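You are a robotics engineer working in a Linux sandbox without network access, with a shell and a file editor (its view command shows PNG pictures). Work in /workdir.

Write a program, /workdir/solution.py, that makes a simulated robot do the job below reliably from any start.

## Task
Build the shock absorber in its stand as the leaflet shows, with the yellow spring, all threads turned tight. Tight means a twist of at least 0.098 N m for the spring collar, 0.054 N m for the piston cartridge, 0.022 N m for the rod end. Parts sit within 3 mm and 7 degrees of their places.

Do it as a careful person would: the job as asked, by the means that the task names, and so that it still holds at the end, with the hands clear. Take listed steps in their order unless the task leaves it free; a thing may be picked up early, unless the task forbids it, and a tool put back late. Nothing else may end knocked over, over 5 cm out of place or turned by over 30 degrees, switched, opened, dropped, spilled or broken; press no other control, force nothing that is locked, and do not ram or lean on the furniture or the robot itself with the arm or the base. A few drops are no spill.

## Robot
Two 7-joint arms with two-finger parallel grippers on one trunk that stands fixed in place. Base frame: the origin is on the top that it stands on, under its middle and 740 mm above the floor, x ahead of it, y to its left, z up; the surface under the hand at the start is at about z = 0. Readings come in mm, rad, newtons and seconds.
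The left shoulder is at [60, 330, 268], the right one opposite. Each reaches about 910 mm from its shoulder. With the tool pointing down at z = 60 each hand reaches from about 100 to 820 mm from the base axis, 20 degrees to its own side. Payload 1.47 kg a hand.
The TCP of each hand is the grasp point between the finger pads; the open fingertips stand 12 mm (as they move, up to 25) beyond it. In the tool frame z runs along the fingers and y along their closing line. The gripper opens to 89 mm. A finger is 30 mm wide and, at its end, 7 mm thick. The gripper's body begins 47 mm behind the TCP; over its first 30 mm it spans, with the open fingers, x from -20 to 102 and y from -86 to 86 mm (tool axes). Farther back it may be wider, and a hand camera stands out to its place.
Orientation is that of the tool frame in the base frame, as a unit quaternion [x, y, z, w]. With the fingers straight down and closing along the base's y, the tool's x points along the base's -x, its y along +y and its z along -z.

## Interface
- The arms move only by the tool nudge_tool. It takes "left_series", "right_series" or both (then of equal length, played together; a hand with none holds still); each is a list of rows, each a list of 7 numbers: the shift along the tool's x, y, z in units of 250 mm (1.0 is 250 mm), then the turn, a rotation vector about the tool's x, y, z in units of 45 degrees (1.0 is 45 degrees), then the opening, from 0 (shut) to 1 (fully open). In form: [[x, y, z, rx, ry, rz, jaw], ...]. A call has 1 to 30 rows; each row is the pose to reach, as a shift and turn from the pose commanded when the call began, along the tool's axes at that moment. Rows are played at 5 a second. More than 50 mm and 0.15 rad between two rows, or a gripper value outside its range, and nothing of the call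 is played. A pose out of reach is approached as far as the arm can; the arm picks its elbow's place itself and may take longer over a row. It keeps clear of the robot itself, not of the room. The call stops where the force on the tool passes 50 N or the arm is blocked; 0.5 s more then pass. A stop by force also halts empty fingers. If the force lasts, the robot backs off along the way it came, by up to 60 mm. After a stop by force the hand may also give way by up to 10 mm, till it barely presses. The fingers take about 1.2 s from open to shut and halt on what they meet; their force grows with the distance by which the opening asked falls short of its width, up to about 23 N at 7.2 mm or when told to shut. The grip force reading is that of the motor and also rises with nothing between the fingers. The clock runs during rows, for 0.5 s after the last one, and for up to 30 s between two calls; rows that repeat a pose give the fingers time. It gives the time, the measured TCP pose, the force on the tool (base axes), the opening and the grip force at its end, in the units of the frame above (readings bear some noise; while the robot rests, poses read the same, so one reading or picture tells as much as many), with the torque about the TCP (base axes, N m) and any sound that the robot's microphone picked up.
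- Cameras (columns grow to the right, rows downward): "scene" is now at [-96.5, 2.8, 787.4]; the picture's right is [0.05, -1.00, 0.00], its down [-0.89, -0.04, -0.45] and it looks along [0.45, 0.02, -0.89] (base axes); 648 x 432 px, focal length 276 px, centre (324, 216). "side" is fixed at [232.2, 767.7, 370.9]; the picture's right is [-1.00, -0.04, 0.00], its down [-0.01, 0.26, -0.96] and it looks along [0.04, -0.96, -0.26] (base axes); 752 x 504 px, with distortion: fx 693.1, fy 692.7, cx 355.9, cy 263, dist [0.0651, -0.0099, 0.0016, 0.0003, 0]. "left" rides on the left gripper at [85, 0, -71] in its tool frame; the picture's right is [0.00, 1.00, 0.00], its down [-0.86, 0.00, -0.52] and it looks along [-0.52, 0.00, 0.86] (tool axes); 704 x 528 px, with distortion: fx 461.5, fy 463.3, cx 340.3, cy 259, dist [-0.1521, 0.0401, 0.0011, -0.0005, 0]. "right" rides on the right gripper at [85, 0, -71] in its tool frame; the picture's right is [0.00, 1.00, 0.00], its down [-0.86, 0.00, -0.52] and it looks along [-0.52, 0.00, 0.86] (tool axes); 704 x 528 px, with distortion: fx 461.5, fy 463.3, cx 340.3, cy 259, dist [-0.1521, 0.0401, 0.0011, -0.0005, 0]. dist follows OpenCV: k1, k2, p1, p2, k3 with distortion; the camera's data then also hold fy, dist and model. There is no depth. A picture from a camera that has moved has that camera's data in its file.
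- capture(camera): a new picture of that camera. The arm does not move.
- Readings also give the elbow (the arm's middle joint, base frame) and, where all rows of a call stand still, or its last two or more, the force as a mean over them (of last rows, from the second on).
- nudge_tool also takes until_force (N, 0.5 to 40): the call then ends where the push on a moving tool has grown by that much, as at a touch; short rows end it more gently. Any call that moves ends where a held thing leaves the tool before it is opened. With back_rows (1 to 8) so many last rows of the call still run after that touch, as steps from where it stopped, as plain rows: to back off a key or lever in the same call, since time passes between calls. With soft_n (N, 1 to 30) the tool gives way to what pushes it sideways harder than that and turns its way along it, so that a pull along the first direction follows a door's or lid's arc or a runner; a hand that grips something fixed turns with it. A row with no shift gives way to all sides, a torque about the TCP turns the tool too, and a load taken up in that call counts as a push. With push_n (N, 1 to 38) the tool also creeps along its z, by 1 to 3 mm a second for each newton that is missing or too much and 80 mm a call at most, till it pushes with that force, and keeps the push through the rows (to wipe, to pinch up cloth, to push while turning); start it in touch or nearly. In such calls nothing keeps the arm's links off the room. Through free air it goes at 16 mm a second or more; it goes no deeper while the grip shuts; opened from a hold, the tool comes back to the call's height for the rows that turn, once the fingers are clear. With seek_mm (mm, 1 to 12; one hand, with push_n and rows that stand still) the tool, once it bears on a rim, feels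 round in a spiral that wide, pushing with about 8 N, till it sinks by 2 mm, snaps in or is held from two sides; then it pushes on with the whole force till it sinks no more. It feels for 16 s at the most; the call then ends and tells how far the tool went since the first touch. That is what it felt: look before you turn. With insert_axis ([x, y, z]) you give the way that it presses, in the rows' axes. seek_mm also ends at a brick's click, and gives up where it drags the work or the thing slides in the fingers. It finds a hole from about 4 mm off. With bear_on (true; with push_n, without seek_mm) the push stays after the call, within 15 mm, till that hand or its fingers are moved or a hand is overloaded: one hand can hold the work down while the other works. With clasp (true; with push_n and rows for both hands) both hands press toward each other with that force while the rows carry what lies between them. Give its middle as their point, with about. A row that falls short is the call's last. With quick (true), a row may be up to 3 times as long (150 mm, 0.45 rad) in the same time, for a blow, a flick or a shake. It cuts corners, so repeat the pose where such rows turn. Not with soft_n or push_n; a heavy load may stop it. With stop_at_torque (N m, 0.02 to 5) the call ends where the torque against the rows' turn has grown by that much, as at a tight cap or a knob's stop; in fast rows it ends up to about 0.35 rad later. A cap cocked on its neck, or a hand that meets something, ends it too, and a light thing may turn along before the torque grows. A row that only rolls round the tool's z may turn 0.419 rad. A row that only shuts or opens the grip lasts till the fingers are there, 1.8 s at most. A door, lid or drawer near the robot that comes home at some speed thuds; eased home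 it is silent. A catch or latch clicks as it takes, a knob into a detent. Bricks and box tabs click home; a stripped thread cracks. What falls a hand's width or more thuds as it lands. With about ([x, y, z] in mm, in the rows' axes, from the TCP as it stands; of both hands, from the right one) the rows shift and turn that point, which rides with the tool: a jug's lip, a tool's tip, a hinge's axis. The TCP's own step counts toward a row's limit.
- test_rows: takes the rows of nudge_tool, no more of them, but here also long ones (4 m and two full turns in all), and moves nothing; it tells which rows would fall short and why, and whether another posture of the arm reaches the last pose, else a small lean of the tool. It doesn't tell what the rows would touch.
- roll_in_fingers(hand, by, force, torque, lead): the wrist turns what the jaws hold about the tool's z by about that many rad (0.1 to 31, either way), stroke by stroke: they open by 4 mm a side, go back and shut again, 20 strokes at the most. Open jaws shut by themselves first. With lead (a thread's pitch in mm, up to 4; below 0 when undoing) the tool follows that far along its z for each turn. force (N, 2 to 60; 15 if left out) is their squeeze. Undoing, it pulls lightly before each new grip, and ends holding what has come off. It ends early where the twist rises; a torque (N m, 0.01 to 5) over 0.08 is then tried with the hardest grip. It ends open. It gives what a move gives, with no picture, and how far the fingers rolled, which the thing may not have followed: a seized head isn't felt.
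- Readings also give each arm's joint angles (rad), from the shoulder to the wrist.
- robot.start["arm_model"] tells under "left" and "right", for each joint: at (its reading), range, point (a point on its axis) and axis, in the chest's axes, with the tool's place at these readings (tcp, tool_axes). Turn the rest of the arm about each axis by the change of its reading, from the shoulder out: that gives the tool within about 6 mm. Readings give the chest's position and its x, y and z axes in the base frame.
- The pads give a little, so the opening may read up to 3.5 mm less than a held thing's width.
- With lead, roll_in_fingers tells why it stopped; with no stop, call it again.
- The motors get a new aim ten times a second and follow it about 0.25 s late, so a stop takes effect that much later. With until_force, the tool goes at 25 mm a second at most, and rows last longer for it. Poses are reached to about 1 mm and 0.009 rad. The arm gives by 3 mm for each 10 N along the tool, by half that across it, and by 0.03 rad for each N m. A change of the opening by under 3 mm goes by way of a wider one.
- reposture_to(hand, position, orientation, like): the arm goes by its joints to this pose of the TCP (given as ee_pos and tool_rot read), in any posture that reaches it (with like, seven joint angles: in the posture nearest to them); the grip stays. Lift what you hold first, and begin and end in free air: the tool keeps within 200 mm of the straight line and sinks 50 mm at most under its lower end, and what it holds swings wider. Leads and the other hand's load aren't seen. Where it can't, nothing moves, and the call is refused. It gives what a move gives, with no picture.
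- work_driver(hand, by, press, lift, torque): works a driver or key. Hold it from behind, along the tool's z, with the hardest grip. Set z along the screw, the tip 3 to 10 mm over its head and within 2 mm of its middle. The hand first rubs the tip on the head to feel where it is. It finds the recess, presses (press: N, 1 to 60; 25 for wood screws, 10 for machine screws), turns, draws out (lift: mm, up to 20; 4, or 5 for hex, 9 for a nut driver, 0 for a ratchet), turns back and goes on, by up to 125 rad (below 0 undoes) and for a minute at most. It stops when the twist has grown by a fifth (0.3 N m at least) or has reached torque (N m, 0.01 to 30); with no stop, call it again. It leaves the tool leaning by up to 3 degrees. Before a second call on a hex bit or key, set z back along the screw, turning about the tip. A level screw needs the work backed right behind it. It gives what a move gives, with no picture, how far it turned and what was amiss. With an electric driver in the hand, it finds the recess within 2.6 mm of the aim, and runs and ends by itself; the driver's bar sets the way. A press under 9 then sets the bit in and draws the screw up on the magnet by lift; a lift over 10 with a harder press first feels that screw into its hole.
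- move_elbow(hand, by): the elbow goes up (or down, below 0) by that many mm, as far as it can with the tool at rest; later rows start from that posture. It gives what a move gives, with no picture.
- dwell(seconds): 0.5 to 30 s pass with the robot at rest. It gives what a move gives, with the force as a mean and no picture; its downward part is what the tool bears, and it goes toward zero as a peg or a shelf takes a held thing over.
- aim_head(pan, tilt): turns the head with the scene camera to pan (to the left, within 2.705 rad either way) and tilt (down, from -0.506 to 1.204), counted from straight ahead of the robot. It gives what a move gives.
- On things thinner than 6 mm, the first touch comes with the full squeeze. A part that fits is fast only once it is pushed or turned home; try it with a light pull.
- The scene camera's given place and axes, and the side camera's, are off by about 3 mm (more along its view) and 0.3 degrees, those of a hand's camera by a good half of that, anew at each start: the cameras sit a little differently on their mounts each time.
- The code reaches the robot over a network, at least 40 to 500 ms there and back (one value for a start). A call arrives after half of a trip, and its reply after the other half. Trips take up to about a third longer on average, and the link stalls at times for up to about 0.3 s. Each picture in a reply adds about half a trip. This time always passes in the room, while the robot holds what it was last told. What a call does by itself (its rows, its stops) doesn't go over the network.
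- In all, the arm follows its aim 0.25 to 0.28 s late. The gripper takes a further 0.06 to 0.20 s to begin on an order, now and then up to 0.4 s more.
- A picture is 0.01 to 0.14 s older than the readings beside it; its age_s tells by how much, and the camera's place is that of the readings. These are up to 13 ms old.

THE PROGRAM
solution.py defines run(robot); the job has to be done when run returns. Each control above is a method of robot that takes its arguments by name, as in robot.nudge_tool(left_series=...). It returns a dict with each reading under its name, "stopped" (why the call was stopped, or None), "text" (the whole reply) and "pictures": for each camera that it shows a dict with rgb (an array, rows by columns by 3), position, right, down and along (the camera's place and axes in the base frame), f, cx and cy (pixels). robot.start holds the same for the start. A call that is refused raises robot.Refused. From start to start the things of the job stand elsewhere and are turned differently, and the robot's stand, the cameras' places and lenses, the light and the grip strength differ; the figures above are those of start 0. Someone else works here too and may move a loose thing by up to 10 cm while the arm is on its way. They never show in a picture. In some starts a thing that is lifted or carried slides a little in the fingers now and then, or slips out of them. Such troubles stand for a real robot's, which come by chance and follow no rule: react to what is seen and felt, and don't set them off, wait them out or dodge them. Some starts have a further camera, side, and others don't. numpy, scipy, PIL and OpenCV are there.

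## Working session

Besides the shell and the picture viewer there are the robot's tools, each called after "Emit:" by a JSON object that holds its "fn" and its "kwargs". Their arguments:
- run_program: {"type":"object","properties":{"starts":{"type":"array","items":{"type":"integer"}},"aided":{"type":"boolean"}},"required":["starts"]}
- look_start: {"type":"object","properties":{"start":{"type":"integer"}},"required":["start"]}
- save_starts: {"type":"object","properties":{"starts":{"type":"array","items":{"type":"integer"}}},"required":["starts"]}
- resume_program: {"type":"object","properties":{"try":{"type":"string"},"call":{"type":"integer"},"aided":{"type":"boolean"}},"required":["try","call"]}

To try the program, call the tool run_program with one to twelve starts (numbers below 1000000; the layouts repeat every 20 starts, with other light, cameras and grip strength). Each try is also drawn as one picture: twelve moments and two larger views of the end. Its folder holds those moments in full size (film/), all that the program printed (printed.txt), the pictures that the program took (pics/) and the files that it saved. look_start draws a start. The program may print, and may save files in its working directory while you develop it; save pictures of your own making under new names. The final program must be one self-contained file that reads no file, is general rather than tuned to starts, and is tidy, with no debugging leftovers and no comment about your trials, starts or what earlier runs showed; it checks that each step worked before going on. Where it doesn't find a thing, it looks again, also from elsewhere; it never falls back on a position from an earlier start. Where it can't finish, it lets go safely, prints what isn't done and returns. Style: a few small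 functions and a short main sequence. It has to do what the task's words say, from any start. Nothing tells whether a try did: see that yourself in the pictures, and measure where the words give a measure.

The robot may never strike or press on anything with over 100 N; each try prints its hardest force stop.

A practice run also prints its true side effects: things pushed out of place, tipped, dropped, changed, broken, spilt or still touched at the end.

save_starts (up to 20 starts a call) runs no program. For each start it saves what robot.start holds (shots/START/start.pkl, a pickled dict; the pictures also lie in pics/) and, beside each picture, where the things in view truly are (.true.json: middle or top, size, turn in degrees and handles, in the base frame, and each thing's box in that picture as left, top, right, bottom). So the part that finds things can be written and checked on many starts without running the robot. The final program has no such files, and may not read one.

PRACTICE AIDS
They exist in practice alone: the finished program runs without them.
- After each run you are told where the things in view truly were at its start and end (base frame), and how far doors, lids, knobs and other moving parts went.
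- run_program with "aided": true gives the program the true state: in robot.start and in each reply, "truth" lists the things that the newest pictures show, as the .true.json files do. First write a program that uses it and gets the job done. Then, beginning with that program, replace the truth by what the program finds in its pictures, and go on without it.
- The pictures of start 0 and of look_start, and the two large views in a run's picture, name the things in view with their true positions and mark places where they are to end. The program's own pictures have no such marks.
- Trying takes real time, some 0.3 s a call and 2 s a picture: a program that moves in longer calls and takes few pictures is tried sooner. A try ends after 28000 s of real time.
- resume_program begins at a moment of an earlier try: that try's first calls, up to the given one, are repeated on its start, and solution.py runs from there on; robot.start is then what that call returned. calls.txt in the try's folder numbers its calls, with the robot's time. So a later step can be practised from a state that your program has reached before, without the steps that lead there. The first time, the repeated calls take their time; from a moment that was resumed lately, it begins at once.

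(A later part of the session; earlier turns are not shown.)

```bash
cd /workdir; cat src/g_handle.py src/h_build.py
```

```text
# ---------------------------------------------------------------- taking hold of a part

CLEAR = 14.0
BACK = shift(0, 0, -60)
HAND_OVER_COST = 5.0


def cheapest(options, further_cost, failure):
    """Of the options (cost, *details), the details that cost least once further_cost(*details) is added."""
    best, least = None, np.inf
    for cost, *details in sorted(options, key=lambda option: option[0]):
        if cost + 0.25 >= least:
            break
        cost += further_cost(*details)
        if cost < least:
            best, least = details, cost
    if best is None:
        raise Trouble(failure)
    return best


def lean(tool):
    """By how many degrees the fingers point away from straight down."""
    return angle(tool[:3, 2], -UP)


@lru_cache(None)
def swept_points(width):
    """Points of the hand, open and shut around that width, and on its way in."""
    wide, shut = gripper_points(round(width + CLEAR)), gripper_points(round(width))
    return np.vstack([wide, shut[shut[:, 2] > 10], wide[::3] - [0, 0, 25], wide[1::3] - [0, 0, 50]])


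def effort(arm, tool, width, solids):
    """How hard it is for the arm to bring its hand in to that pose; infinite where it can't."""
    points = apply(tool, swept_points(width))
    near = [solid for solid in solids + arm.cell.shoulders if solid(tool[:3, 3]) < 250]
    if gap(near, points[:200]) < 0.7 or gap(near, points) < 0.7:
        return np.inf
    joints, strain = arm.postures(tool)
    before, reached = arm.refine((tool @ BACK)[None], joints, ease=0, rounds=10)
    if strain[0] > 2.5 or not reached[0] or gap(solids, *arm.links(np.vstack([joints, before]))).min() < 18:
        return np.inf
    return strain[0] + max(0, 6 - gap(near, points + 6 * UP)) / 2


def putting_cost(cell, part, grasp):
    """How awkward it is to build the part in with that grasp; infinite where it can't be done."""
    if lean(grasp.tool) > (31 if grasp.tool[2, 0] < 0 else 61):
        return np.inf
    height = cell.lowest(part, grasp.tool, grasp.width)
    short = height > part.seat + part.play
    return np.inf if short and height > cell.mouth - 8 else lean(grasp.tool) / 20 + short


def second_grasps(cell, part, first, width):
    """The options (cost, grasp) for a hand that takes the part over along its axis from a hand at the pose first."""
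    giver = [box(first, *corners) for corners in gripper_boxes(width) + gripper_boxes(width + CLEAR)[:6]]
    options = []
    for ways in part.grasps:
        if np.allclose(ways[0].tool[:2, 2:], 0) and np.isfinite(putting_cost(cell, part, ways[0])):
            for grasp in ways[::max(1, len(ways) // 8)]:
                room = gap(giver, apply(grasp.tool, swept_points(grasp.width)))
                options += [(grasp.cost + max(0, 8 - room) / 3, grasp)] * int(room > 1.2)
    return options


def plan_pick(cell, part):
    """The arm and the grasp with which to pick the part up."""
    @lru_cache(None)
    def sequel(kind):
        grasp = part.grasps[kind][0]
        direct = putting_cost(cell, part, grasp)
        if direct < HAND_OVER_COST:
            return direct
        return min([direct] + [HAND_OVER_COST + cost for cost, _ in second_grasps(cell, part, grasp.tool, grasp.width)])

    def least_sequel(grasp):
        return min(lean(grasp.tool) / 20, HAND_OVER_COST)

    def further_cost(arm, kind, grasp):
        cost = effort(arm, part.pose @ grasp.tool, grasp.width, cell.fixtures() + cell.things(but=[part]))
        return cost if np.isinf(cost) else cost + sequel(kind) - least_sequel(grasp)

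    options = []
    for kind, ways in enumerate(part.grasps):
        for grasp in ways:
            tool = part.pose @ grasp.tool
            if lean(tool) < 66:
                options += [(grasp.cost + lean(tool) / 20 + least_sequel(grasp) - arm.sign * tool[1, 3] / 600, arm, kind, grasp)
                            for arm in cell.arms]
    arm, _, grasp = cheapest(options, further_cost, f"no way to pick up the {part.name}")
    return arm, grasp


def close_on(arm, part, grasp):
    """Slides the open hand over the part and shuts it."""
    tool = part.pose @ grasp.tool
    entry = tool @ shift(0, 0, -min(45, 29 - apply(inv(tool), apply(part.pose, part.cloud))[:, 2].min()))
    arm.slide(entry, until_force=6)
    arm.settle(entry, 0.8)
    if not arm.slide(tool, step=4, until_force=5):
        raise Trouble(f"the hand met something on its way to the {part.name}")
    arm.settle(tool)
    hold = inv(grasp.tool)
    hold[[0, 2], 3] = (inv(arm.pose) @ part.pose)[[0, 2], 3]
    if abs(arm.grip(0) - grasp.width) > 2:
        raise Trouble(f"the fingers did not close on the {part.name}")
    arm.load, arm.hold, arm.width = part, hold, grasp.width


def let_go(arm):
    """Opens the fingers and draws them back."""
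    arm.load = None
    arm.grip(arm.read("grip_width") + CLEAR)
    arm.slide(arm.aim @ BACK)


def pick(cell, part):
    arm, grasp = plan_pick(cell, part)
    cell.other(arm).park()
    arm.grip(grasp.width + CLEAR)
    arm.go(part.pose @ grasp.tool @ BACK)
    close_on(arm, part, grasp)
    arm.slide(shift(0, 0, 25) @ arm.aim, step=8)
    arm.slide(shift(0, 0, 55) @ arm.aim)
    return arm


def measure_hold(arm, views):
    """Finds how the part really sits in the fingers."""
    part = arm.load
    frame = arm.pose @ shift(0, 0, 12)
    pose, share = fit(part, part.pose, views, frame, [2.5, 0.2, 2.5, 0.7, 4, 4 * (not part.round)], arm.cell.solids(arm))
    print("hold", part.name, share, (inv(arm.pose) @ pose @ inv(arm.hold))[:3, 3], Rotation.from_matrix((inv(arm.pose) @ pose @ inv(arm.hold))[:3, :3]).as_rotvec(degrees=True))
    arm.hold, part.pose = inv(arm.pose) @ pose, pose


def hand_over(cell, giver):
    """Passes the part to the other hand, which takes it along its axis; gives that arm."""
    part, taker = giver.load, cell.other(giver)
    first = inv(giver.hold)
    options = []
    for cost, grasp in second_grasps(cell, part, first, giver.width):
        level = inv(along(first[:3, 3], grasp.tool[:3, 2] - first[:3, 2]))
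        for spin in range(0, 360, 30):
            pose = shift(350, 0, 260) @ turn("xz", -90 * giver.sign, spin) @ level
            options.append((cost + (lean(pose @ first) + lean(pose @ grasp.tool)) / 60, pose, grasp))

    def further_cost(pose, grasp):
        return effort(giver, pose @ first, giver.width, cell.fixtures()) + effort(taker, pose @ grasp.tool, grasp.width, cell.fixtures())

    pose, grasp = cheapest(options, further_cost, f"no way to hand the {part.name} over")
    giver.go(pose @ first)
    taker.grip(FULL_OPENING)
    measure_hold(giver, cell.watch(taker, apply(part.pose, part.cloud), 2, (30, 55, 80)) + [cell.capture(giver)])
    taker.grip(grasp.width + CLEAR)
    taker.go(part.pose @ grasp.tool @ BACK)
    close_on(taker, part, grasp)
    let_go(giver)
    giver.park()
    return taker


# ---------------------------------------------------------------- building a part in

def measure_axis(cell, views):
    """Finds how the shock absorber, which has some play in its stand, leans."""
    built = cell.built
    if built:
        shape = Shape([piece._replace(frame=shift(0, 0, part.height) @ piece.frame) for part in built for piece in part.pieces])
        held = [solid for arm in cell.arms if arm.load for solid in arm.load.solids()]
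        cell.axis, share = fit(shape, cell.axis, views, cell.axis @ shift(0, 0, 20), [0.6, 0.6, 0.3, 3, 2, 0], cell.fixtures() + held)
        print("axis", share, (inv(cell.stand) @ cell.axis @ [0, 0, 20, 1])[:3], (inv(cell.stand) @ cell.axis @ [0, 0, cell.mouth, 1])[:3])
        for part in built:
            part.pose = cell.axis @ shift(0, 0, part.height)


def over_stand(cell, arm):
    """Carries the part to just above the stand; gives the turn about the stand's axis at which it is held there."""
    part, grasp = arm.load, inv(arm.hold)
    low = cell.stand @ shift(0, 0, cell.lowest(part, grasp, arm.width))
    wished = turn("z", -15 * arm.sign)[:3, 0]
    spins = [turn("z", spin) for spin in (ANY_SPIN if part.seat > STAND_TOP else (0, 180))]
    options = [(angle(-(low @ spin @ grasp)[:3, 0], wished) / 60, spin) for spin in spins]
    solids = cell.fixtures() + cell.things(but=[part, *cell.built])
    spin, = cheapest(options, lambda spin: effort(arm, low @ spin @ grasp, arm.width, solids), "no way to the stand")
    overhang = max(0, -apply(grasp, gripper_points(round(arm.width)))[:, 2].min())
    arm.go(cell.axis @ shift(0, 0, cell.mouth + overhang + 12) @ spin @ grasp)
    arm.slide(arm.aim)
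    return spin


def put(cell, arm):
    """Threads the held part onto the shock absorber and lowers it as far as the hand can go."""
    part, observer = arm.load, cell.other(arm)

    def tool(axis, height):
        return axis @ shift(0, 0, height) @ spin @ inv(arm.hold)

    spin = over_stand(cell, arm)
    observer.grip(FULL_OPENING)
    for _ in range(4):
        points = np.vstack([apply(part.pose, part.cloud[part.cloud[:, 2] < 12][::2]), apply(cell.axis, grid([0], [0], cell.mouth - np.arange(0, 30, 3)))])
        views = cell.watch(observer, points, 2, (20, 35), but=[part, *cell.built]) + [cell.capture(arm)]
        measure_hold(arm, views)
        measure_axis(cell, views)
        observer.park()
        arm.slide(tool(cell.axis, cell.mouth + 2), until_force=3)
        arm.settle(tool(cell.axis, cell.mouth + 2), 0.3)
        state(arm, 'above')
        free = arm.slide(shift(-8 * cell.axis[:3, 2]) @ arm.aim, step=1, until_force=3)
        state(arm, 'entered'); print(free, (inv(cell.axis) @ part.pose)[:3, 3])
        if free:
            break
        arm.slide(tool(cell.axis, cell.mouth + 12))
    else:
        raise Trouble(f"the {part.name} does not go on")
    arm.slide(tool(cell.stand, cell.mouth - 6), step=2, until_force=5)
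    state(arm, 'upright')
    height = cell.lowest(part, inv(arm.hold), arm.width)
    arm.slide(tool(cell.stand, height + 3), step=2.5, until_force=4)
    state(arm, 'low'); print((inv(cell.stand) @ part.pose)[:3, 3])
    arm.slide(tool(cell.stand, height - 4), step=0.7, until_force=3)
    state(arm, 'seat'); print((inv(cell.stand) @ part.pose)[:3, 3])
    part.height = part.pose[2, 3]
```

```bash
cd /workdir; cat dev/harness.py dev/tk.py dev/prep.py dev/t_find.py dev/x_m4.py dev/mkstate.py dev/replay.py dev/fake.py build.sh; cat /tmp/t3.py; ls; ls runs 2>/dev/null | head -30
```

```text
# ======== dev harness
import pickle as _pickle, time as _time, traceback as _tb
np.set_printoptions(suppress=True, precision=2, linewidth=200)
_out = open('out.txt', 'w'); say = print
def print(*a, **k): say(*a, **k, file=_out); _out.flush()
_plain = (np.ndarray, float, int, bool, str, type(None), np.floating)
def snapshot(cell):
    keep = lambda o: {k: v for k, v in vars(o).items() if isinstance(v, _plain)}
    return keep(cell), [keep(a) | {'load': a.load and a.load.name} for a in cell.arms], [{k: v for k, v in keep(p).items() if k in ('pose', 'height', 'tight')} for p in cell.parts]
def restore(cell):
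    import base64
    c, arms, parts = _pickle.loads(base64.b64decode(STATE)); vars(cell).update(c)
    for p, d in zip(cell.parts, parts): vars(p).update(d)
    for a, d in zip(cell.arms, arms):
        vars(a).update(d); a.load = next((p for p in cell.parts if p.name == d['load']), None)
_cell_init = Cell.__init__
def _init(self, robot):
    _cell_init(self, robot); robot.cell = self
Cell.__init__ = _init
class Recorder:
    def __init__(s, robot):
        s.robot, s.start, s.Refused = robot, robot.start, robot.Refused
        s.f = open('log.pkl', 'wb'); s.states = open('states.pkl', 'wb'); s.cell = None; s.n = 0; s.truth = {}; s.save('start', {}, robot.start)
    def save(s, name, k, r):
        if isinstance(r, dict):
            for t in r.get('truth') or []: s.truth[t['name']] = t
            r = dict(r)
            r['pictures'] = {c: {**p, 'rgb': cv2.imencode('.png', p['rgb'], [16, 1])[1]} for c, p in (r.get('pictures') or {}).items()}
        _pickle.dump((name, k, r), s.f); s.f.flush(); s.n += 1
    def __getattr__(s, name):
        def call(**k):
            s.states.write(_pickle.dumps((s.n - 1, snapshot(s.cell) if s.cell else None))); s.states.flush()
            try: r = getattr(s.robot, name)(**k)
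            except s.Refused as e:
                s.save(name, k, str(e)); print('REFUSED', name, e); raise
            s.save(name, k, r); return r
        return call
def true_pose(robot, name):
    t = robot.truth[name]; return np.array(t['centre'], float), t
def state(arm, tag=''):
    r = arm.cell.reply; h = arm.side
    print(f"[{arm.cell.robot.n-1}]", tag, h, 't', r['clock'], r[h+'_ee_pos'], 'F', r[h+'_ft_force'], 'T', r[h+'_torque'], 'w', r[h+'_grip_width'], r[h+'_finger_force'], (r['stopped'] or '')[:90])
def from_truth(cell):
    for p in cell.parts:
        t = cell.robot.truth.get(p.name)
        if t and t['tilt'] in (0, 180):
            p.pose = shift(t['centre']) @ turn('zx', t['yaw'] + 90, t['tilt']) @ shift(0, 0, -p.length / 2)
import pickle,sys,time,glob,json
src=''.join(open(f).read() for f in sorted(glob.glob('/workdir/src/*.py')))
exec(compile(src,'/workdir/dev/all.py','exec')); open('/workdir/dev/all.py','w').write(src)
np.set_printoptions(suppress=True,precision=2,linewidth=200)
def start(s): return pickle.load(open(f'/workdir/shots/{s}/start.pkl','rb'))
def truth(s):
    th={}
    for f in glob.glob(f'/workdir/shots/{s}/pics/*.true.json'):
        for t in json.load(open(f))['things']: th[t['name']]=t
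    return th
def save(f,ims,cols=None):
    cols=cols or len(ims); h=max(i.shape[0] for i in ims); w=max(i.shape[1] for i in ims)
    M=np.zeros((h*((len(ims)+cols-1)//cols),w*cols,3),np.uint8)
    for k,i in enumerate(ims):
        if i.ndim==2: i=np.dstack([i]*3)
        M[(k//cols)*h:(k//cols)*h+i.shape[0],(k%cols)*w:(k%cols)*w+i.shape[1]]=np.clip(i,0,255)
    cv2.imwrite(f,M[:,:,::-1])
def rundir(r):
    return sorted(glob.glob('/workdir/runs/*'),key=lambda p:(int(p.split('/')[-1].split('_')[0]),p))[-1] if r=='-' else sorted(glob.glob(f'/workdir/runs/{r}*'))[0]
def readlog(r):
    out=[]; f=open(rundir(r)+'/log.pkl','rb')
    while True:
        try: out.append(pickle.load(f))
        except EOFError: return out
def decode(r):
    if not isinstance(r,dict): return r
    r=dict(r); r['pictures']={c:{**p,'rgb':cv2.imdecode(p['rgb'],1)} for c,p in r['pictures'].items()}; return r
class Stub:
    class Refused(Exception): pass
    def __init__(s,r): s.start=r
def logcell(log):
    return Cell(Stub(decode(log[0][2])))
def logview(cell,log,k):
    name,kw,r=log[k]; last=[x[2] for x in log[:k] if isinstance(x[2],dict) and 'left_ee_pos' in x[2]][-1]; cell.reply={**cell.reply,**last,**decode(r)}; c=kw['camera']
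    for a in cell.arms: a.opening=a.read('grip_width')
    v=View(cell.reply['pictures'][c],{a.side:a for a in cell.arms}.get(c)); v.k=k; return v
def logviews(cell,log,lo=0,hi=10**9):
    return [logview(cell,log,k) for k,(n,kw,r) in enumerate(log) if n=='capture' and lo<=k<=hi]
def logtruth(log,hi=10**9):
    th={}
    for n,kw,r in log[:hi]:
        if isinstance(r,dict):
            for t in r.get('truth') or []: th[t['name']]=t
    return th
from t6 import *
def prepared(n):
    """cell with calibration + survey views for layout n (cached)"""
    log=readlog(gather(n)); cell=logcell(log); vs=logviews(cell,log); th=logtruth(log); f=f'/tmp/prep{n}.pkl'
    if os.path.exists(f):
        cell.board,cell.leaflet,cell.stand,cell.arms[0].mount,cell.arms[1].mount=pickle.load(open(f,'rb'))
    else:
        cell.board=find_board(vs[0]); cell.leaflet=find_leaflet([vs[0]],cell.board@shift(200,0,0),(90,200,30)); cell.stand=cell.board@STAND_PLACE
        S,_=fit(StandTop([]),cell.stand,vs[5:10:4],cell.stand,[6,6,0,0,0,1.5]); cell.stand=S; cell.board=S@inv(STAND_PLACE)
        calibrate(cell,vs[1:]); S,sh=fit(StandTop([]),S,vs[1:],S,[2,2,0,0,0,1.5]); cell.stand=S; cell.board=S@inv(STAND_PLACE)
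        pickle.dump((cell.board,cell.leaflet,cell.stand,cell.arms[0].mount,cell.arms[1].mount),open(f,'wb'))
    cell.axis=cell.stand
    for a in cell.arms: a.mat=mat_colour(cell,[v for v in vs[1:] if v.arm is a])
    return cell,vs[1:],th
def overlay(view,items,centre,half,size=400,others=(),gain=1.3):
    c=view.project(np.array(centre,float)); px=half*view.focal[0]/np.linalg.norm(view.pose[:3,3]-centre); k=size/2/px
    M=np.array([[k,0,size/2-k*c[0]],[0,k,size/2-k*c[1]]])
    im=cv2.warpAffine(view.rgb,M,(size,size),flags=cv2.INTER_CUBIC); im=np.ascontiguousarray((np.clip(im/255*gain,0,1)**.7*255).astype(np.uint8))
    for shape,pose in items:
        p,t=shape.contour(apply(inv(pose),view.pose[:3,3])); p=apply(pose,p); p=p[view.sees(p,[*[q for s,P in items for q in s.solids(P)],*others])]
        for q in view.project(p)*k+M[:,2]: cv2.circle(im,(int(q[0]*8),int(q[1]*8)),7,(255,0,255),-1,cv2.LINE_AA,3)
    return im[::-1,::-1]
def snapview(cell,f,side):
    d=pickle.load(open(f'/workdir/runs/{f}.pkl','rb')); cell.reply={**cell.reply,**d['last']}
    for a in cell.arms: a.opening=a.read('grip_width')
    return View(d['pic'],cell.arms[side=='right'])

PAL=dict(red=(255,0,0),blue=(0,80,255),gold=(255,140,0),pale=(255,255,255),dark=(200,0,200),yellow=(0,200,0))
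def classes(v):
    im=v.rgb.mean(-1,keepdims=True)*np.ones(3)*0.45
    for k in ('yellow','red','blue','gold','pale','dark'):
        m=v.colours[k][...,None]*(0.6 if k=='yellow' else 1); im=im*(1-m)+m*np.array(PAL[k])
    im[v.fingers>0]*=0.5
    return im[::-1,::-1]
from prep import *
def err(part,pose,t):
    mid=apply(pose,[0,0,{'shock body':38,'spring collar':4,'piston cartridge':33.5,'bump stop':5,'yellow spring':39,'spring cup':5.5,'rod end':13}[part.name]])
    tilt=angle(pose[:3,2],UP); d=abs(tilt-t['tilt'])
    if part.name in('spring collar','bump stop','yellow spring'): d=min(d,abs(180-tilt-t['tilt']))
    return np.linalg.norm(mid-t['centre']),d
if __name__=='__main__':
  for n in map(int,sys.argv[1:]):
    cell,vs,th=prepared(n); out=[]; t0=time.time()
    for part in cell.parts:
        pose,score=search(cell,part,vs,(cell.board[0,3]-30,cell.board[1,3]),(260,370))
        if pose is None: out.append(f'{part.name[-6:]}: NONE'); continue
        part.pose=pose; e,d=err(part,pose,th[part.name])
        out.append(f"{part.name[-6:]}{'!!' if e>2 or d>6 else '  '}{score:.2f} {e:4.1f} {d:3.0f}({th[part.name]['tilt']:3d})")
    print(f'{n:2d}',' | '.join(out),round(time.time()-t0),flush=True)
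def brief(r): return [l for l in r['text'].split('\n') if not l.startswith(('left', 'right', 'clock', 'chest', 'head'))]
def tr(robot, *names): print([(n, robot.truth[n]['yaw'], robot.truth[n]['centre'], robot.truth[n]['tilt'], robot.truth[n]['foot_top_z']) for n in names if n in robot.truth])
def run(robot):
    robot = Recorder(robot); cell = Cell(robot); restore(cell)
    for part in cell.parts[2:]:
        print('=====', part.name, robot.n - 1)
        if part is cell.parts[2]:
            arm = cell.arms[1]; cell.other(arm).park(); part.height = 76
        else:
            arm = pick(cell, part); state(arm, 'picked')
            put(cell, arm); cell.capture(arm); tr(robot, part.name, 'shock body')
        if part.torque:
            arm.load = None
            for k in range(5):
                r = cell.call('roll_in_fingers', hand=arm.side, by=25.0, force=15, torque=part.torque * 1.5, lead=1.0); state(arm, 'rolled'); print(brief(r))
                cell.capture(arm); tr(robot, part.name, 'shock body')
                if r['stopped']: break
            arm.aim = arm.pose; arm.opening = float(arm.read('grip_width')); arm.slide(arm.aim @ BACK)
        else:
            let_go(arm)
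        arm.park(); arm.grip(89); cell.look(cell.other(arm), apply(cell.stand, [0, 0, 100]), 200, cell.other(arm).sign * 240, 25); tr(robot, part.name, 'shock body')
        part.height = robot.truth[part.name]['centre'][2] - part.length / 2; part.pose = cell.axis @ shift(0, 0, part.height)
        arm.park(); cell.other(arm).park(); state(arm, 'done')
# mkstate.py run call : state after that call -> dev/state.py
import pickle,sys,glob,base64
f=open(sorted(glob.glob(f'/workdir/runs/{sys.argv[1]}*'))[0]+'/states.pkl','rb'); best=None
while True:
    try: n,s=pickle.load(f)
    except EOFError: break
    if n<=int(sys.argv[2]): best=s
open('/workdir/dev/state.py','w').write('STATE = %r\n'%base64.b64encode(pickle.dumps(best)))
from tk import *
class End(BaseException): pass
class Replay:
    class Refused(Exception): pass
    def __init__(s,run,stop=None):
        s.log=readlog(run); s.start=decode(s.log[0][2]); s.n=1; s.stop=stop or len(s.log); s.truth=logtruth(s.log,1)
    def __getattr__(s,name):
        def call(**k):
            if s.n>=s.stop: raise End(f'end of log at {name}')
            n,kw,r=s.log[s.n]
            if n!=name: raise End(f'call {s.n}: log has {n}, program asks {name}')
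            s.n+=1
            if isinstance(r,str): raise s.Refused(r)
            for t in r.get('truth') or []: s.truth[t['name']]=t
            return decode(r)
        return call
say=print
h=open('/workdir/dev/harness.py').read(); exec(h[h.index('def true_pose'):])
Recorder=lambda r:r
def replay(runname,exp=None,stop=None):
    """runs the current src (+experiment) on the log; returns the locals of all frames at the end"""
    if exp: exec(open('/workdir/dev/'+exp).read(),globals())
    try: run(Replay(runname,stop)); return None
    except (End,Exception) as e:
        print('ENDED:',repr(e)); fr={}; tb=e.__traceback__
        while tb: fr[tb.tb_frame.f_code.co_name]=tb.tb_frame.f_locals; tb=tb.tb_next
        if not isinstance(e,(End,Trouble)): raise
        return fr
# kinematic stand-in robot for planner checks
from tk import *
class Fake:
    class Refused(Exception): pass
    def __init__(s,n):
        s.start=start(n); s.r=dict(s.start); s.t=0; s.verbose=True
    def setpose(s,h,P):
        s.r[h+'_ee_pos']=P[:3,3].tolist(); s.r[h+'_tool_rot']=Rotation.from_matrix(P[:3,:3]).as_quat().tolist()
    def reposture_to(s,hand,position,orientation,like):
        d=np.abs(np.array(like)-s.r[hand+'_joint angles']).max(); s.t+=d/.5+.7
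        if s.verbose: print('   go',hand,np.round(position),np.round(like,1),round(d,1))
        s.r[hand+'_ee_pos']=position; s.r[hand+'_tool_rot']=orientation; s.r[hand+'_joint angles']=like; s.r['clock']=s.t; return dict(s.r)
    def nudge_tool(s,left_series=None,right_series=None,**k):
        h='left' if left_series else 'right'; row=np.array((left_series or right_series)[-1])
        P=shift(s.r[h+'_ee_pos'])@swing(Rotation.from_quat(s.r[h+'_tool_rot']).as_rotvec())@shift(row[:3]*250)@swing(row[3:6]*np.pi/4)
        s.setpose(h,P); s.r[h+'_grip_width']=row[6]*89; s.t+=1
        arm=[a for a in s.cell.arms if a.side==h][0]; s.r[h+'_joint angles']=arm.refine(P[None],np.array([s.r[h+'_joint angles']]),0,12)[0][0].tolist()
        return dict(s.r)
    def aim_head(s,**k): return dict(s.r)
    def capture(s,camera): return dict(s.r)
#!/bin/bash
# build.sh [experiment.py]: without argument the final program
cd /workdir
if [ -z "$1" ]; then cat src/*.py > solution.py; else cat src/*.py dev/state.py dev/harness.py "$1" > solution.py; fi
python -m py_compile solution.py && wc -l solution.py
import sys; sys.path.insert(0,'/workdir/dev')
from t_find import *
ims=[]
for arg in sys.argv[1:]:
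    n,k=map(int,arg.split(':')); cell,vs,th=prepared(n); part=cell.parts[k]; c=np.array(th[part.name]['centre'])
    for p in cell.parts[:k]:
        cc=th[p.name]['centre']; p.pose,_=search(cell,p,vs,cc[:2],(30,30))
    others = cell.fixtures() + cell.shoulders + cell.things(but=[part])
    spots=likely_spots(cell,part,vs,(cell.board[0,3]-30,cell.board[1,3]),(260,370),8)
    seeing = [view for view in vs if view.sees(c + grid([-5, 5], [-5, 5], [4]), others).mean() > 0.7]
    print(n,part.name,c,apply(inv(cell.board),c),len(seeing),np.round(spots).tolist(),[round(float(v.sample(stand_out(cell,v,part),c[None])[0]),2) for v in seeing])
    pose,sc=search(cell,part,vs,c[:2],(30,30)); print(sc)
    seeing = sorted(seeing, key=lambda view: np.linalg.norm(view.pose[:3, 3] - c))[:3]
    for v in (seeing*3)[:3]:
        ims.append(overlay(v,[(part,pose)] if pose is not None else [],c,28,220))
        rgb=v.rgb; v.rgb=np.nan_to_num(v.colours[part.colour])[...,None]*np.float32([190,190,190]); ims.append(overlay(v,[],c,28,220)); v.rgb=rgb
save('/workdir/dev/m.png',ims,6)
__pycache__
build.sh
dev
pics
runs
shots
solution.py
src
start0
002_start0
003_start0
004_start0
005_start7
006_start7
007_start7
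008_start7
009_start1
009_start3
010_start0
010_start10
010_start2
010_start4
010_start6
010_start7
010_start8
010_start9
011_start11
011_start12
011_start13
011_start14
011_start15
011_start16
011_start17
011_start18
011_start19
011_start5
012_start7
013_start7
014_start7
```

View /workdir/start0/pics/000_scene.png

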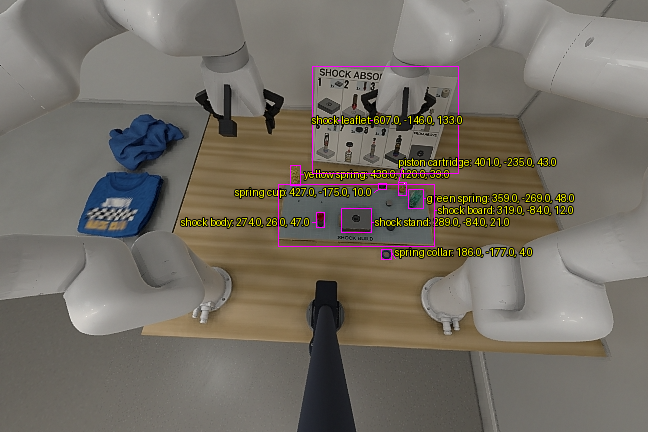

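```bash
cd /workdir; ls runs | tail -8; ls runs/019*; cat runs/019*/out.txt | cut -c1-330 | head -70; cat runs/016*/out.txt | cut -c1-500 | head -30
```

```text
012_start7
013_start7
014_start7
015_start7
016_start7
017_start7
018_start7
019_start7
calls.txt
film
film.png
log.pkl
out.txt
pics
printed.txt
solution.py
states.pkl
===== piston cartridge 0
[2] rolled right t 516.5 [238.9, 15.4, 108.5] F [0.3, 0.0, -0.6] T [-0.04, 0.0, -0.02] w 30.7 0.0 the twist at the wrist rose to the torque asked for
['fingers rolled: 18.692', 'strokes: 8', 'stopped: the twist at the wrist rose to the torque asked for']
[('piston cartridge', -74.0, [238.0, 11.0, 106.0], 4, [72.0, 141.0]), ('shock body', -95.0, [239.0, 14.0, 51.0], 4, [12.0, 90.0])]
[('piston cartridge', -74.0, [238.0, 11.0, 106.0], 4, [72.0, 141.0]), ('shock body', -95.0, [239.0, 14.0, 51.0], 4, [12.0, 90.0])]
[10] done right t 532.9 [339.8, -379.7, 399.9] F [0.2, 0.1, 0.1] T [0.0, 0.03, -0.01] w 88.9 0.0 
===== bump stop 10
[24] picked left t 556.8 [346.0, 128.2, 115.4] F [0.6, 0.2, 0.3] T [0.0, -0.04, 0.01] w 14.1 25.3 
hold bump stop 0.486305327936262 [-0.67 -0.   -0.36] [ 0.07  1.73 -0.  ]
axis 0.7157964815067017 [ 0.36  0.06 20.18] [ -0.82  -7.47 138.44]
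[38] above left t 582.0 [237.3, 7.1, 167.1] F [-0.4, 0.0, 0.3] T [-0.01, -0.05, -0.02] w 14.1 24.2 
[39] entered left t 584.5 [237.6, 7.8, 159.6] F [-0.2, -0.3, 0.6] T [0.01, -0.01, 0.0] w 14.1 25.2 
True [  0.19   0.37 132.56]
[40] upright left t 586.4 [238.0, 16.2, 159.2] F [0.0, -0.4, 0.3] T [-0.03, 0.01, 0.0] w 14.1 25.1 
[41] low left t 589.7 [238.1, 16.3, 130.7] F [-0.4, 0.4, -0.3] T [0.02, 0.01, -0.01] w 14.1 24.6 
[ -0.28   0.06 103.59]
[42] seat left t 591.6 [237.9, 16.5, 128.0] F [-0.6, 0.1, 0.9] T [0.02, 0.02, 0.02] w 14.1 24.9 stopped in row 6 (left hand): the force on the tool changed by as much as was asked; the c
[ -0.48   0.26 100.89]
[('bump stop', -105.0, [238.0, 16.0, 106.0], 2, [101.0, 112.0]), ('shock body', -95.0, [239.0, 16.0, 51.0], 0, [13.0, 89.0])]
[('bump stop', -105.0, [239.0, 17.0, 106.0], 0, [101.0, 111.0]), ('shock body', -95.0, [239.0, 17.0, 51.0], 0, [13.0, 89.0])]
[51] done left t 609.2 [339.8, 379.7, 399.8] F [-0.2, -0.4, 0.4] T [0.0, 0.0, 0.03] w 88.6 0.1 
===== yellow spring 51
[58] picked right t 629.7 [106.0, -58.8, 157.3] F [-0.8, -0.5, -0.3] T [0.0, -0.01, 0.01] w 25.5 25.5 
hold yellow spring 0.4487481192106226 [-0.85  0.05  3.18] [ 0.37 -1.95  0.  ]
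axis 0.6263260225727563 [ 0.44  0.36 20.57] [  0.28   1.34 139.06]
[78] above right t 666.0 [239.4, 18.3, 222.9] F [0.0, -0.2, 0.1] T [0.02, -0.03, 0.01] w 25.5 25.1 
[79] entered right t 668.5 [238.4, 18.0, 215.1] F [0.1, 0.1, 0.2] T [0.04, 0.03, 0.0] w 25.5 25.1 
True [ -0.07   0.41 132.43]
[80] upright right t 669.8 [238.4, 16.2, 215.3] F [-0.1, 0.6, -0.7] T [0.0, -0.01, -0.01] w 25.5 24.5 
[81] low right t 673.4 [239.1, 16.1, 180.0] F [1.3, -0.6, 0.3] T [-0.01, -0.03, -0.02] w 25.5 25.3 stopped in row 15 (right hand): the force on the tool changed by as much as was asked; the
[ 1.36  0.19 97.9 ]
[82] seat right t 674.7 [239.6, 15.4, 180.4] F [0.8, -0.3, 1.0] T [0.01, 0.01, -0.01] w 25.5 25.3 stopped in row 3 (right hand): the force on the tool changed by as much as was asked; the 
[ 1.21 -0.6  98.29]
[('yellow spring', -120.0, [237.0, 15.0, 140.0], 2, [101.0, 180.0]), ('shock body', -94.0, [238.0, 14.0, 51.0], 4, [12.0, 90.0])]
[('yellow spring', -120.0, [234.0, 17.0, 138.0], 7, [97.0, 178.0]), ('shock body', -94.0, [239.0, 14.0, 51.0], 4, [12.0, 90.0])]
[91] done right t 692.0 [339.7, -380.4, 400.3] F [0.2, 0.2, -0.2] T [-0.03, 0.01, 0.01] w 88.3 0.0 
===== spring cup 91
[99] picked right t 716.8 [132.7, 17.6, 106.9] F [0.8, 0.4, -0.5] T [-0.02, 0.0, 0.0] w 26.5 24.7 
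hold spring cup 0.44386376059086446 [0.31 0.   0.31] [-0.02  0.21  0.  ]
axis 0.35691426884698796 [ 0.4   0.2  20.53] [ -5.9   -9.37 177.11]
[115] above right t 743.1 [221.7, 2.3, 206.0] F [-0.7, 0.2, -0.8] T [-0.04, -0.03, -0.01] w 26.5 24.8 
[116] entered right t 745.6 [222.2, 3.1, 198.0] F [-0.1, -1.1, 0.1] T [-0.01, -0.01, 0.0] w 26.5 24.7 
True [  0.08   0.48 171.5 ]
[117] upright right t 748.0 [228.7, 13.6, 197.9] F [-0.2, 0.4, 0.4] T [0.0, 0.0, 0.04] w 26.5 25.4 
[118] low right t 751.3 [228.2, 13.6, 170.4] F [1.3, -0.2, 0.0] T [0.0, 0.03, 0.0] w 26.5 25.2 
[ -0.51   0.28 143.46]
[119] seat right t 753.6 [229.2, 13.7, 167.0] F [-0.9, 0.7, 1.3] T [0.01, -0.03, 0.0] w 26.5 24.9 stopped in row 8 (right hand): the force on the tool changed by as much as was asked; the 
[  0.5    0.38 140.06]
[('spring cup', 0.0, [240.0, 16.0, 145.0], 0, [140.0, 151.0]), ('shock body', -94.0, [239.0, 14.0, 51.0], 4, [12.0, 90.0])]
[('spring cup', -95.0, [293.0, -36.0, 15.0], 0, [9.0, 20.0]), ('shock body', -94.0, [239.0, 14.0, 51.0], 4, [12.0, 90.0])]
[128] done right t 771.0 [340.3, -379.8, 400.2] F [0.0, -0.3, -0.1] T [-0.03, 0.01, 0.01] w 88.8 0.0 
===== rod end 128
[137] picked left t 789.1 [334.3, 179.2, 128.4] F [-0.5, -0.5, -0.6] T [0.01, 0.02, 0.0] w 7.3 24.7 
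hold rod end 0.6835080613508666 [ 0.29  0.01 -0.07] [-0.25  0.34 -0.11]
axis 0.29709144374473256 [ 0.31  0.54 20.56] [ -1.69 -12.63 177.  ]
[157] above left t 820.2 [237.7, 0.5, 218.8] F [-0.1, -0.4, 0.1] T [-0.02, 0.01, 0.01] w 7.2 24.8 
[158] entered left t 822.7 [236.7, 2.0, 210.9] F [0.3, 0.5, 1.1] T [-0.02, 0.03, 0.04] w 7.2 25.1 
True [  0.05   1.41 172.07]
[159] upright left t 825.2 [239.3, 15.8, 210.3] F [-0.7, 0.1, -0.1] T [-0.02, 0.01, -0.01] w 7.2 25.2 
[160] low left t 826.5 [239.6, 15.7, 207.6] F [0.1, -0.6, -0.2] T [-0.03, 0.02, 0.02] w 7.2 25.1 
[  0.59  -0.38 168.76]
[161] seat left t 829.4 [239.9, 16.0, 200.6] F [1.1, -0.1, -0.1] T [0.0, -0.01, 0.01] w 7.2 25.3 
[  0.89  -0.08 161.76]
[('rod end', 165.0, [240.0, 16.0, 175.0], 1, [162.0, 188.0]), ('shock body', -94.0, [239.0, 14.0, 51.0], 4, [12.0, 90.0])]
[163] rolled left t 846.4 [239.7, 16.1, 197.5] F [-0.1, -0.1, -0.1] T [-0.02, 0.01, 0.02] w 0.1 20.5 the grip shut on nothing
['fingers rolled: 0.524', 'strokes: 1', 'stopped: the grip shut on nothing']
[('rod end', 126.0, [242.0, 14.0, 138.0], 11, [124.0, 152.0]), ('shock body', -94.0, [239.0, 14.0, 51.0], 4, [12.0, 90.0])]
[('rod end', 126.0, [242.0, 14.0, 138.0], 11, [124.0, 152.0]), ('shock body', -94.0, [239.0, 14.0, 51.0], 4, [12.0, 90.0])]
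[171] done left t 863.5 [340.0, 380.2, 399.8] F [-0.3, 0.1, -0.9] T [-0.02, 0.0, 0.0] w 88.7 0.0 
spring collar
[0] start left t 263.8 [239.3, 17.1, 70.0] F [1.7, -0.4, -0.4] T [-0.01, -0.01, 0.01] w 28.8 25.1 
[1] touch left t 265.8 [239.2, 15.8, 68.0] F [0.3, 0.3, -0.2] T [-0.02, -0.02, 0.0] w 28.8 24.6 stopped in row 6 (left hand): the force on the tool changed by as much as was asked; the c
clock: 265.8
left_ee_pos: [239.2, 15.8, 68.0]
left_tool_rot: [0.13, 0.992, -0.003, 0.006]
left_ft_force: [0.3, 0.3, -0.2]
left_torque: [-0.02, -0.02, 0.0]
left_grip_width: 28.8
left_finger_force: 24.6
left_joint angles: [1.04, -0.056, 0.014, 2.641, -0.012, 0.546, -2.337]
left_elbow: [76.2, 300.9, 562.4]
right_ee_pos: [271.1, -104.1, 178.6]
right_tool_rot: [0.748, -0.574, -0.265, -0.205]
right_ft_force: [0.0, 0.4, -0.2]
right_torque: [0.03, 0.0, -0.04]
right_grip_width: 88.9
right_finger_force: 0.1
right_joint angles: [0.41, -0.606, 0.002, 2.845, 0.85, 0.981, 1.201]
right_elbow: [-54.0, -377.6, 539.0]
left joints allow a turn about the tool's z of: [0.698, -5.411]
chest position: [0.1, 0.1, 267.9]
chest axes: [[1.0, 0.0, 0.0], [0.0, 1.0, 0.0], [0.0, 0.0, 1.0]]
head pan, tilt: [0.0, 1.098]
stopped in row 6 (left hand): the force on the tool changed by as much as was asked; the commanded pose now lies on the row's line, as far along as the tool got
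[-0.15 -0.35 42.13]
[3] rolled left t 315.6 [238.5, 15.7, 65.4] F [-0.3, 0.3, -0.2] T [0.03, 0.01, 0.0] w 43.8 0.1 
clock: 315.6
left_ee_pos: [238.5, 15.7, 65.4]
left_tool_rot: [-0.15, 0.989, -0.006, 0.005]
```

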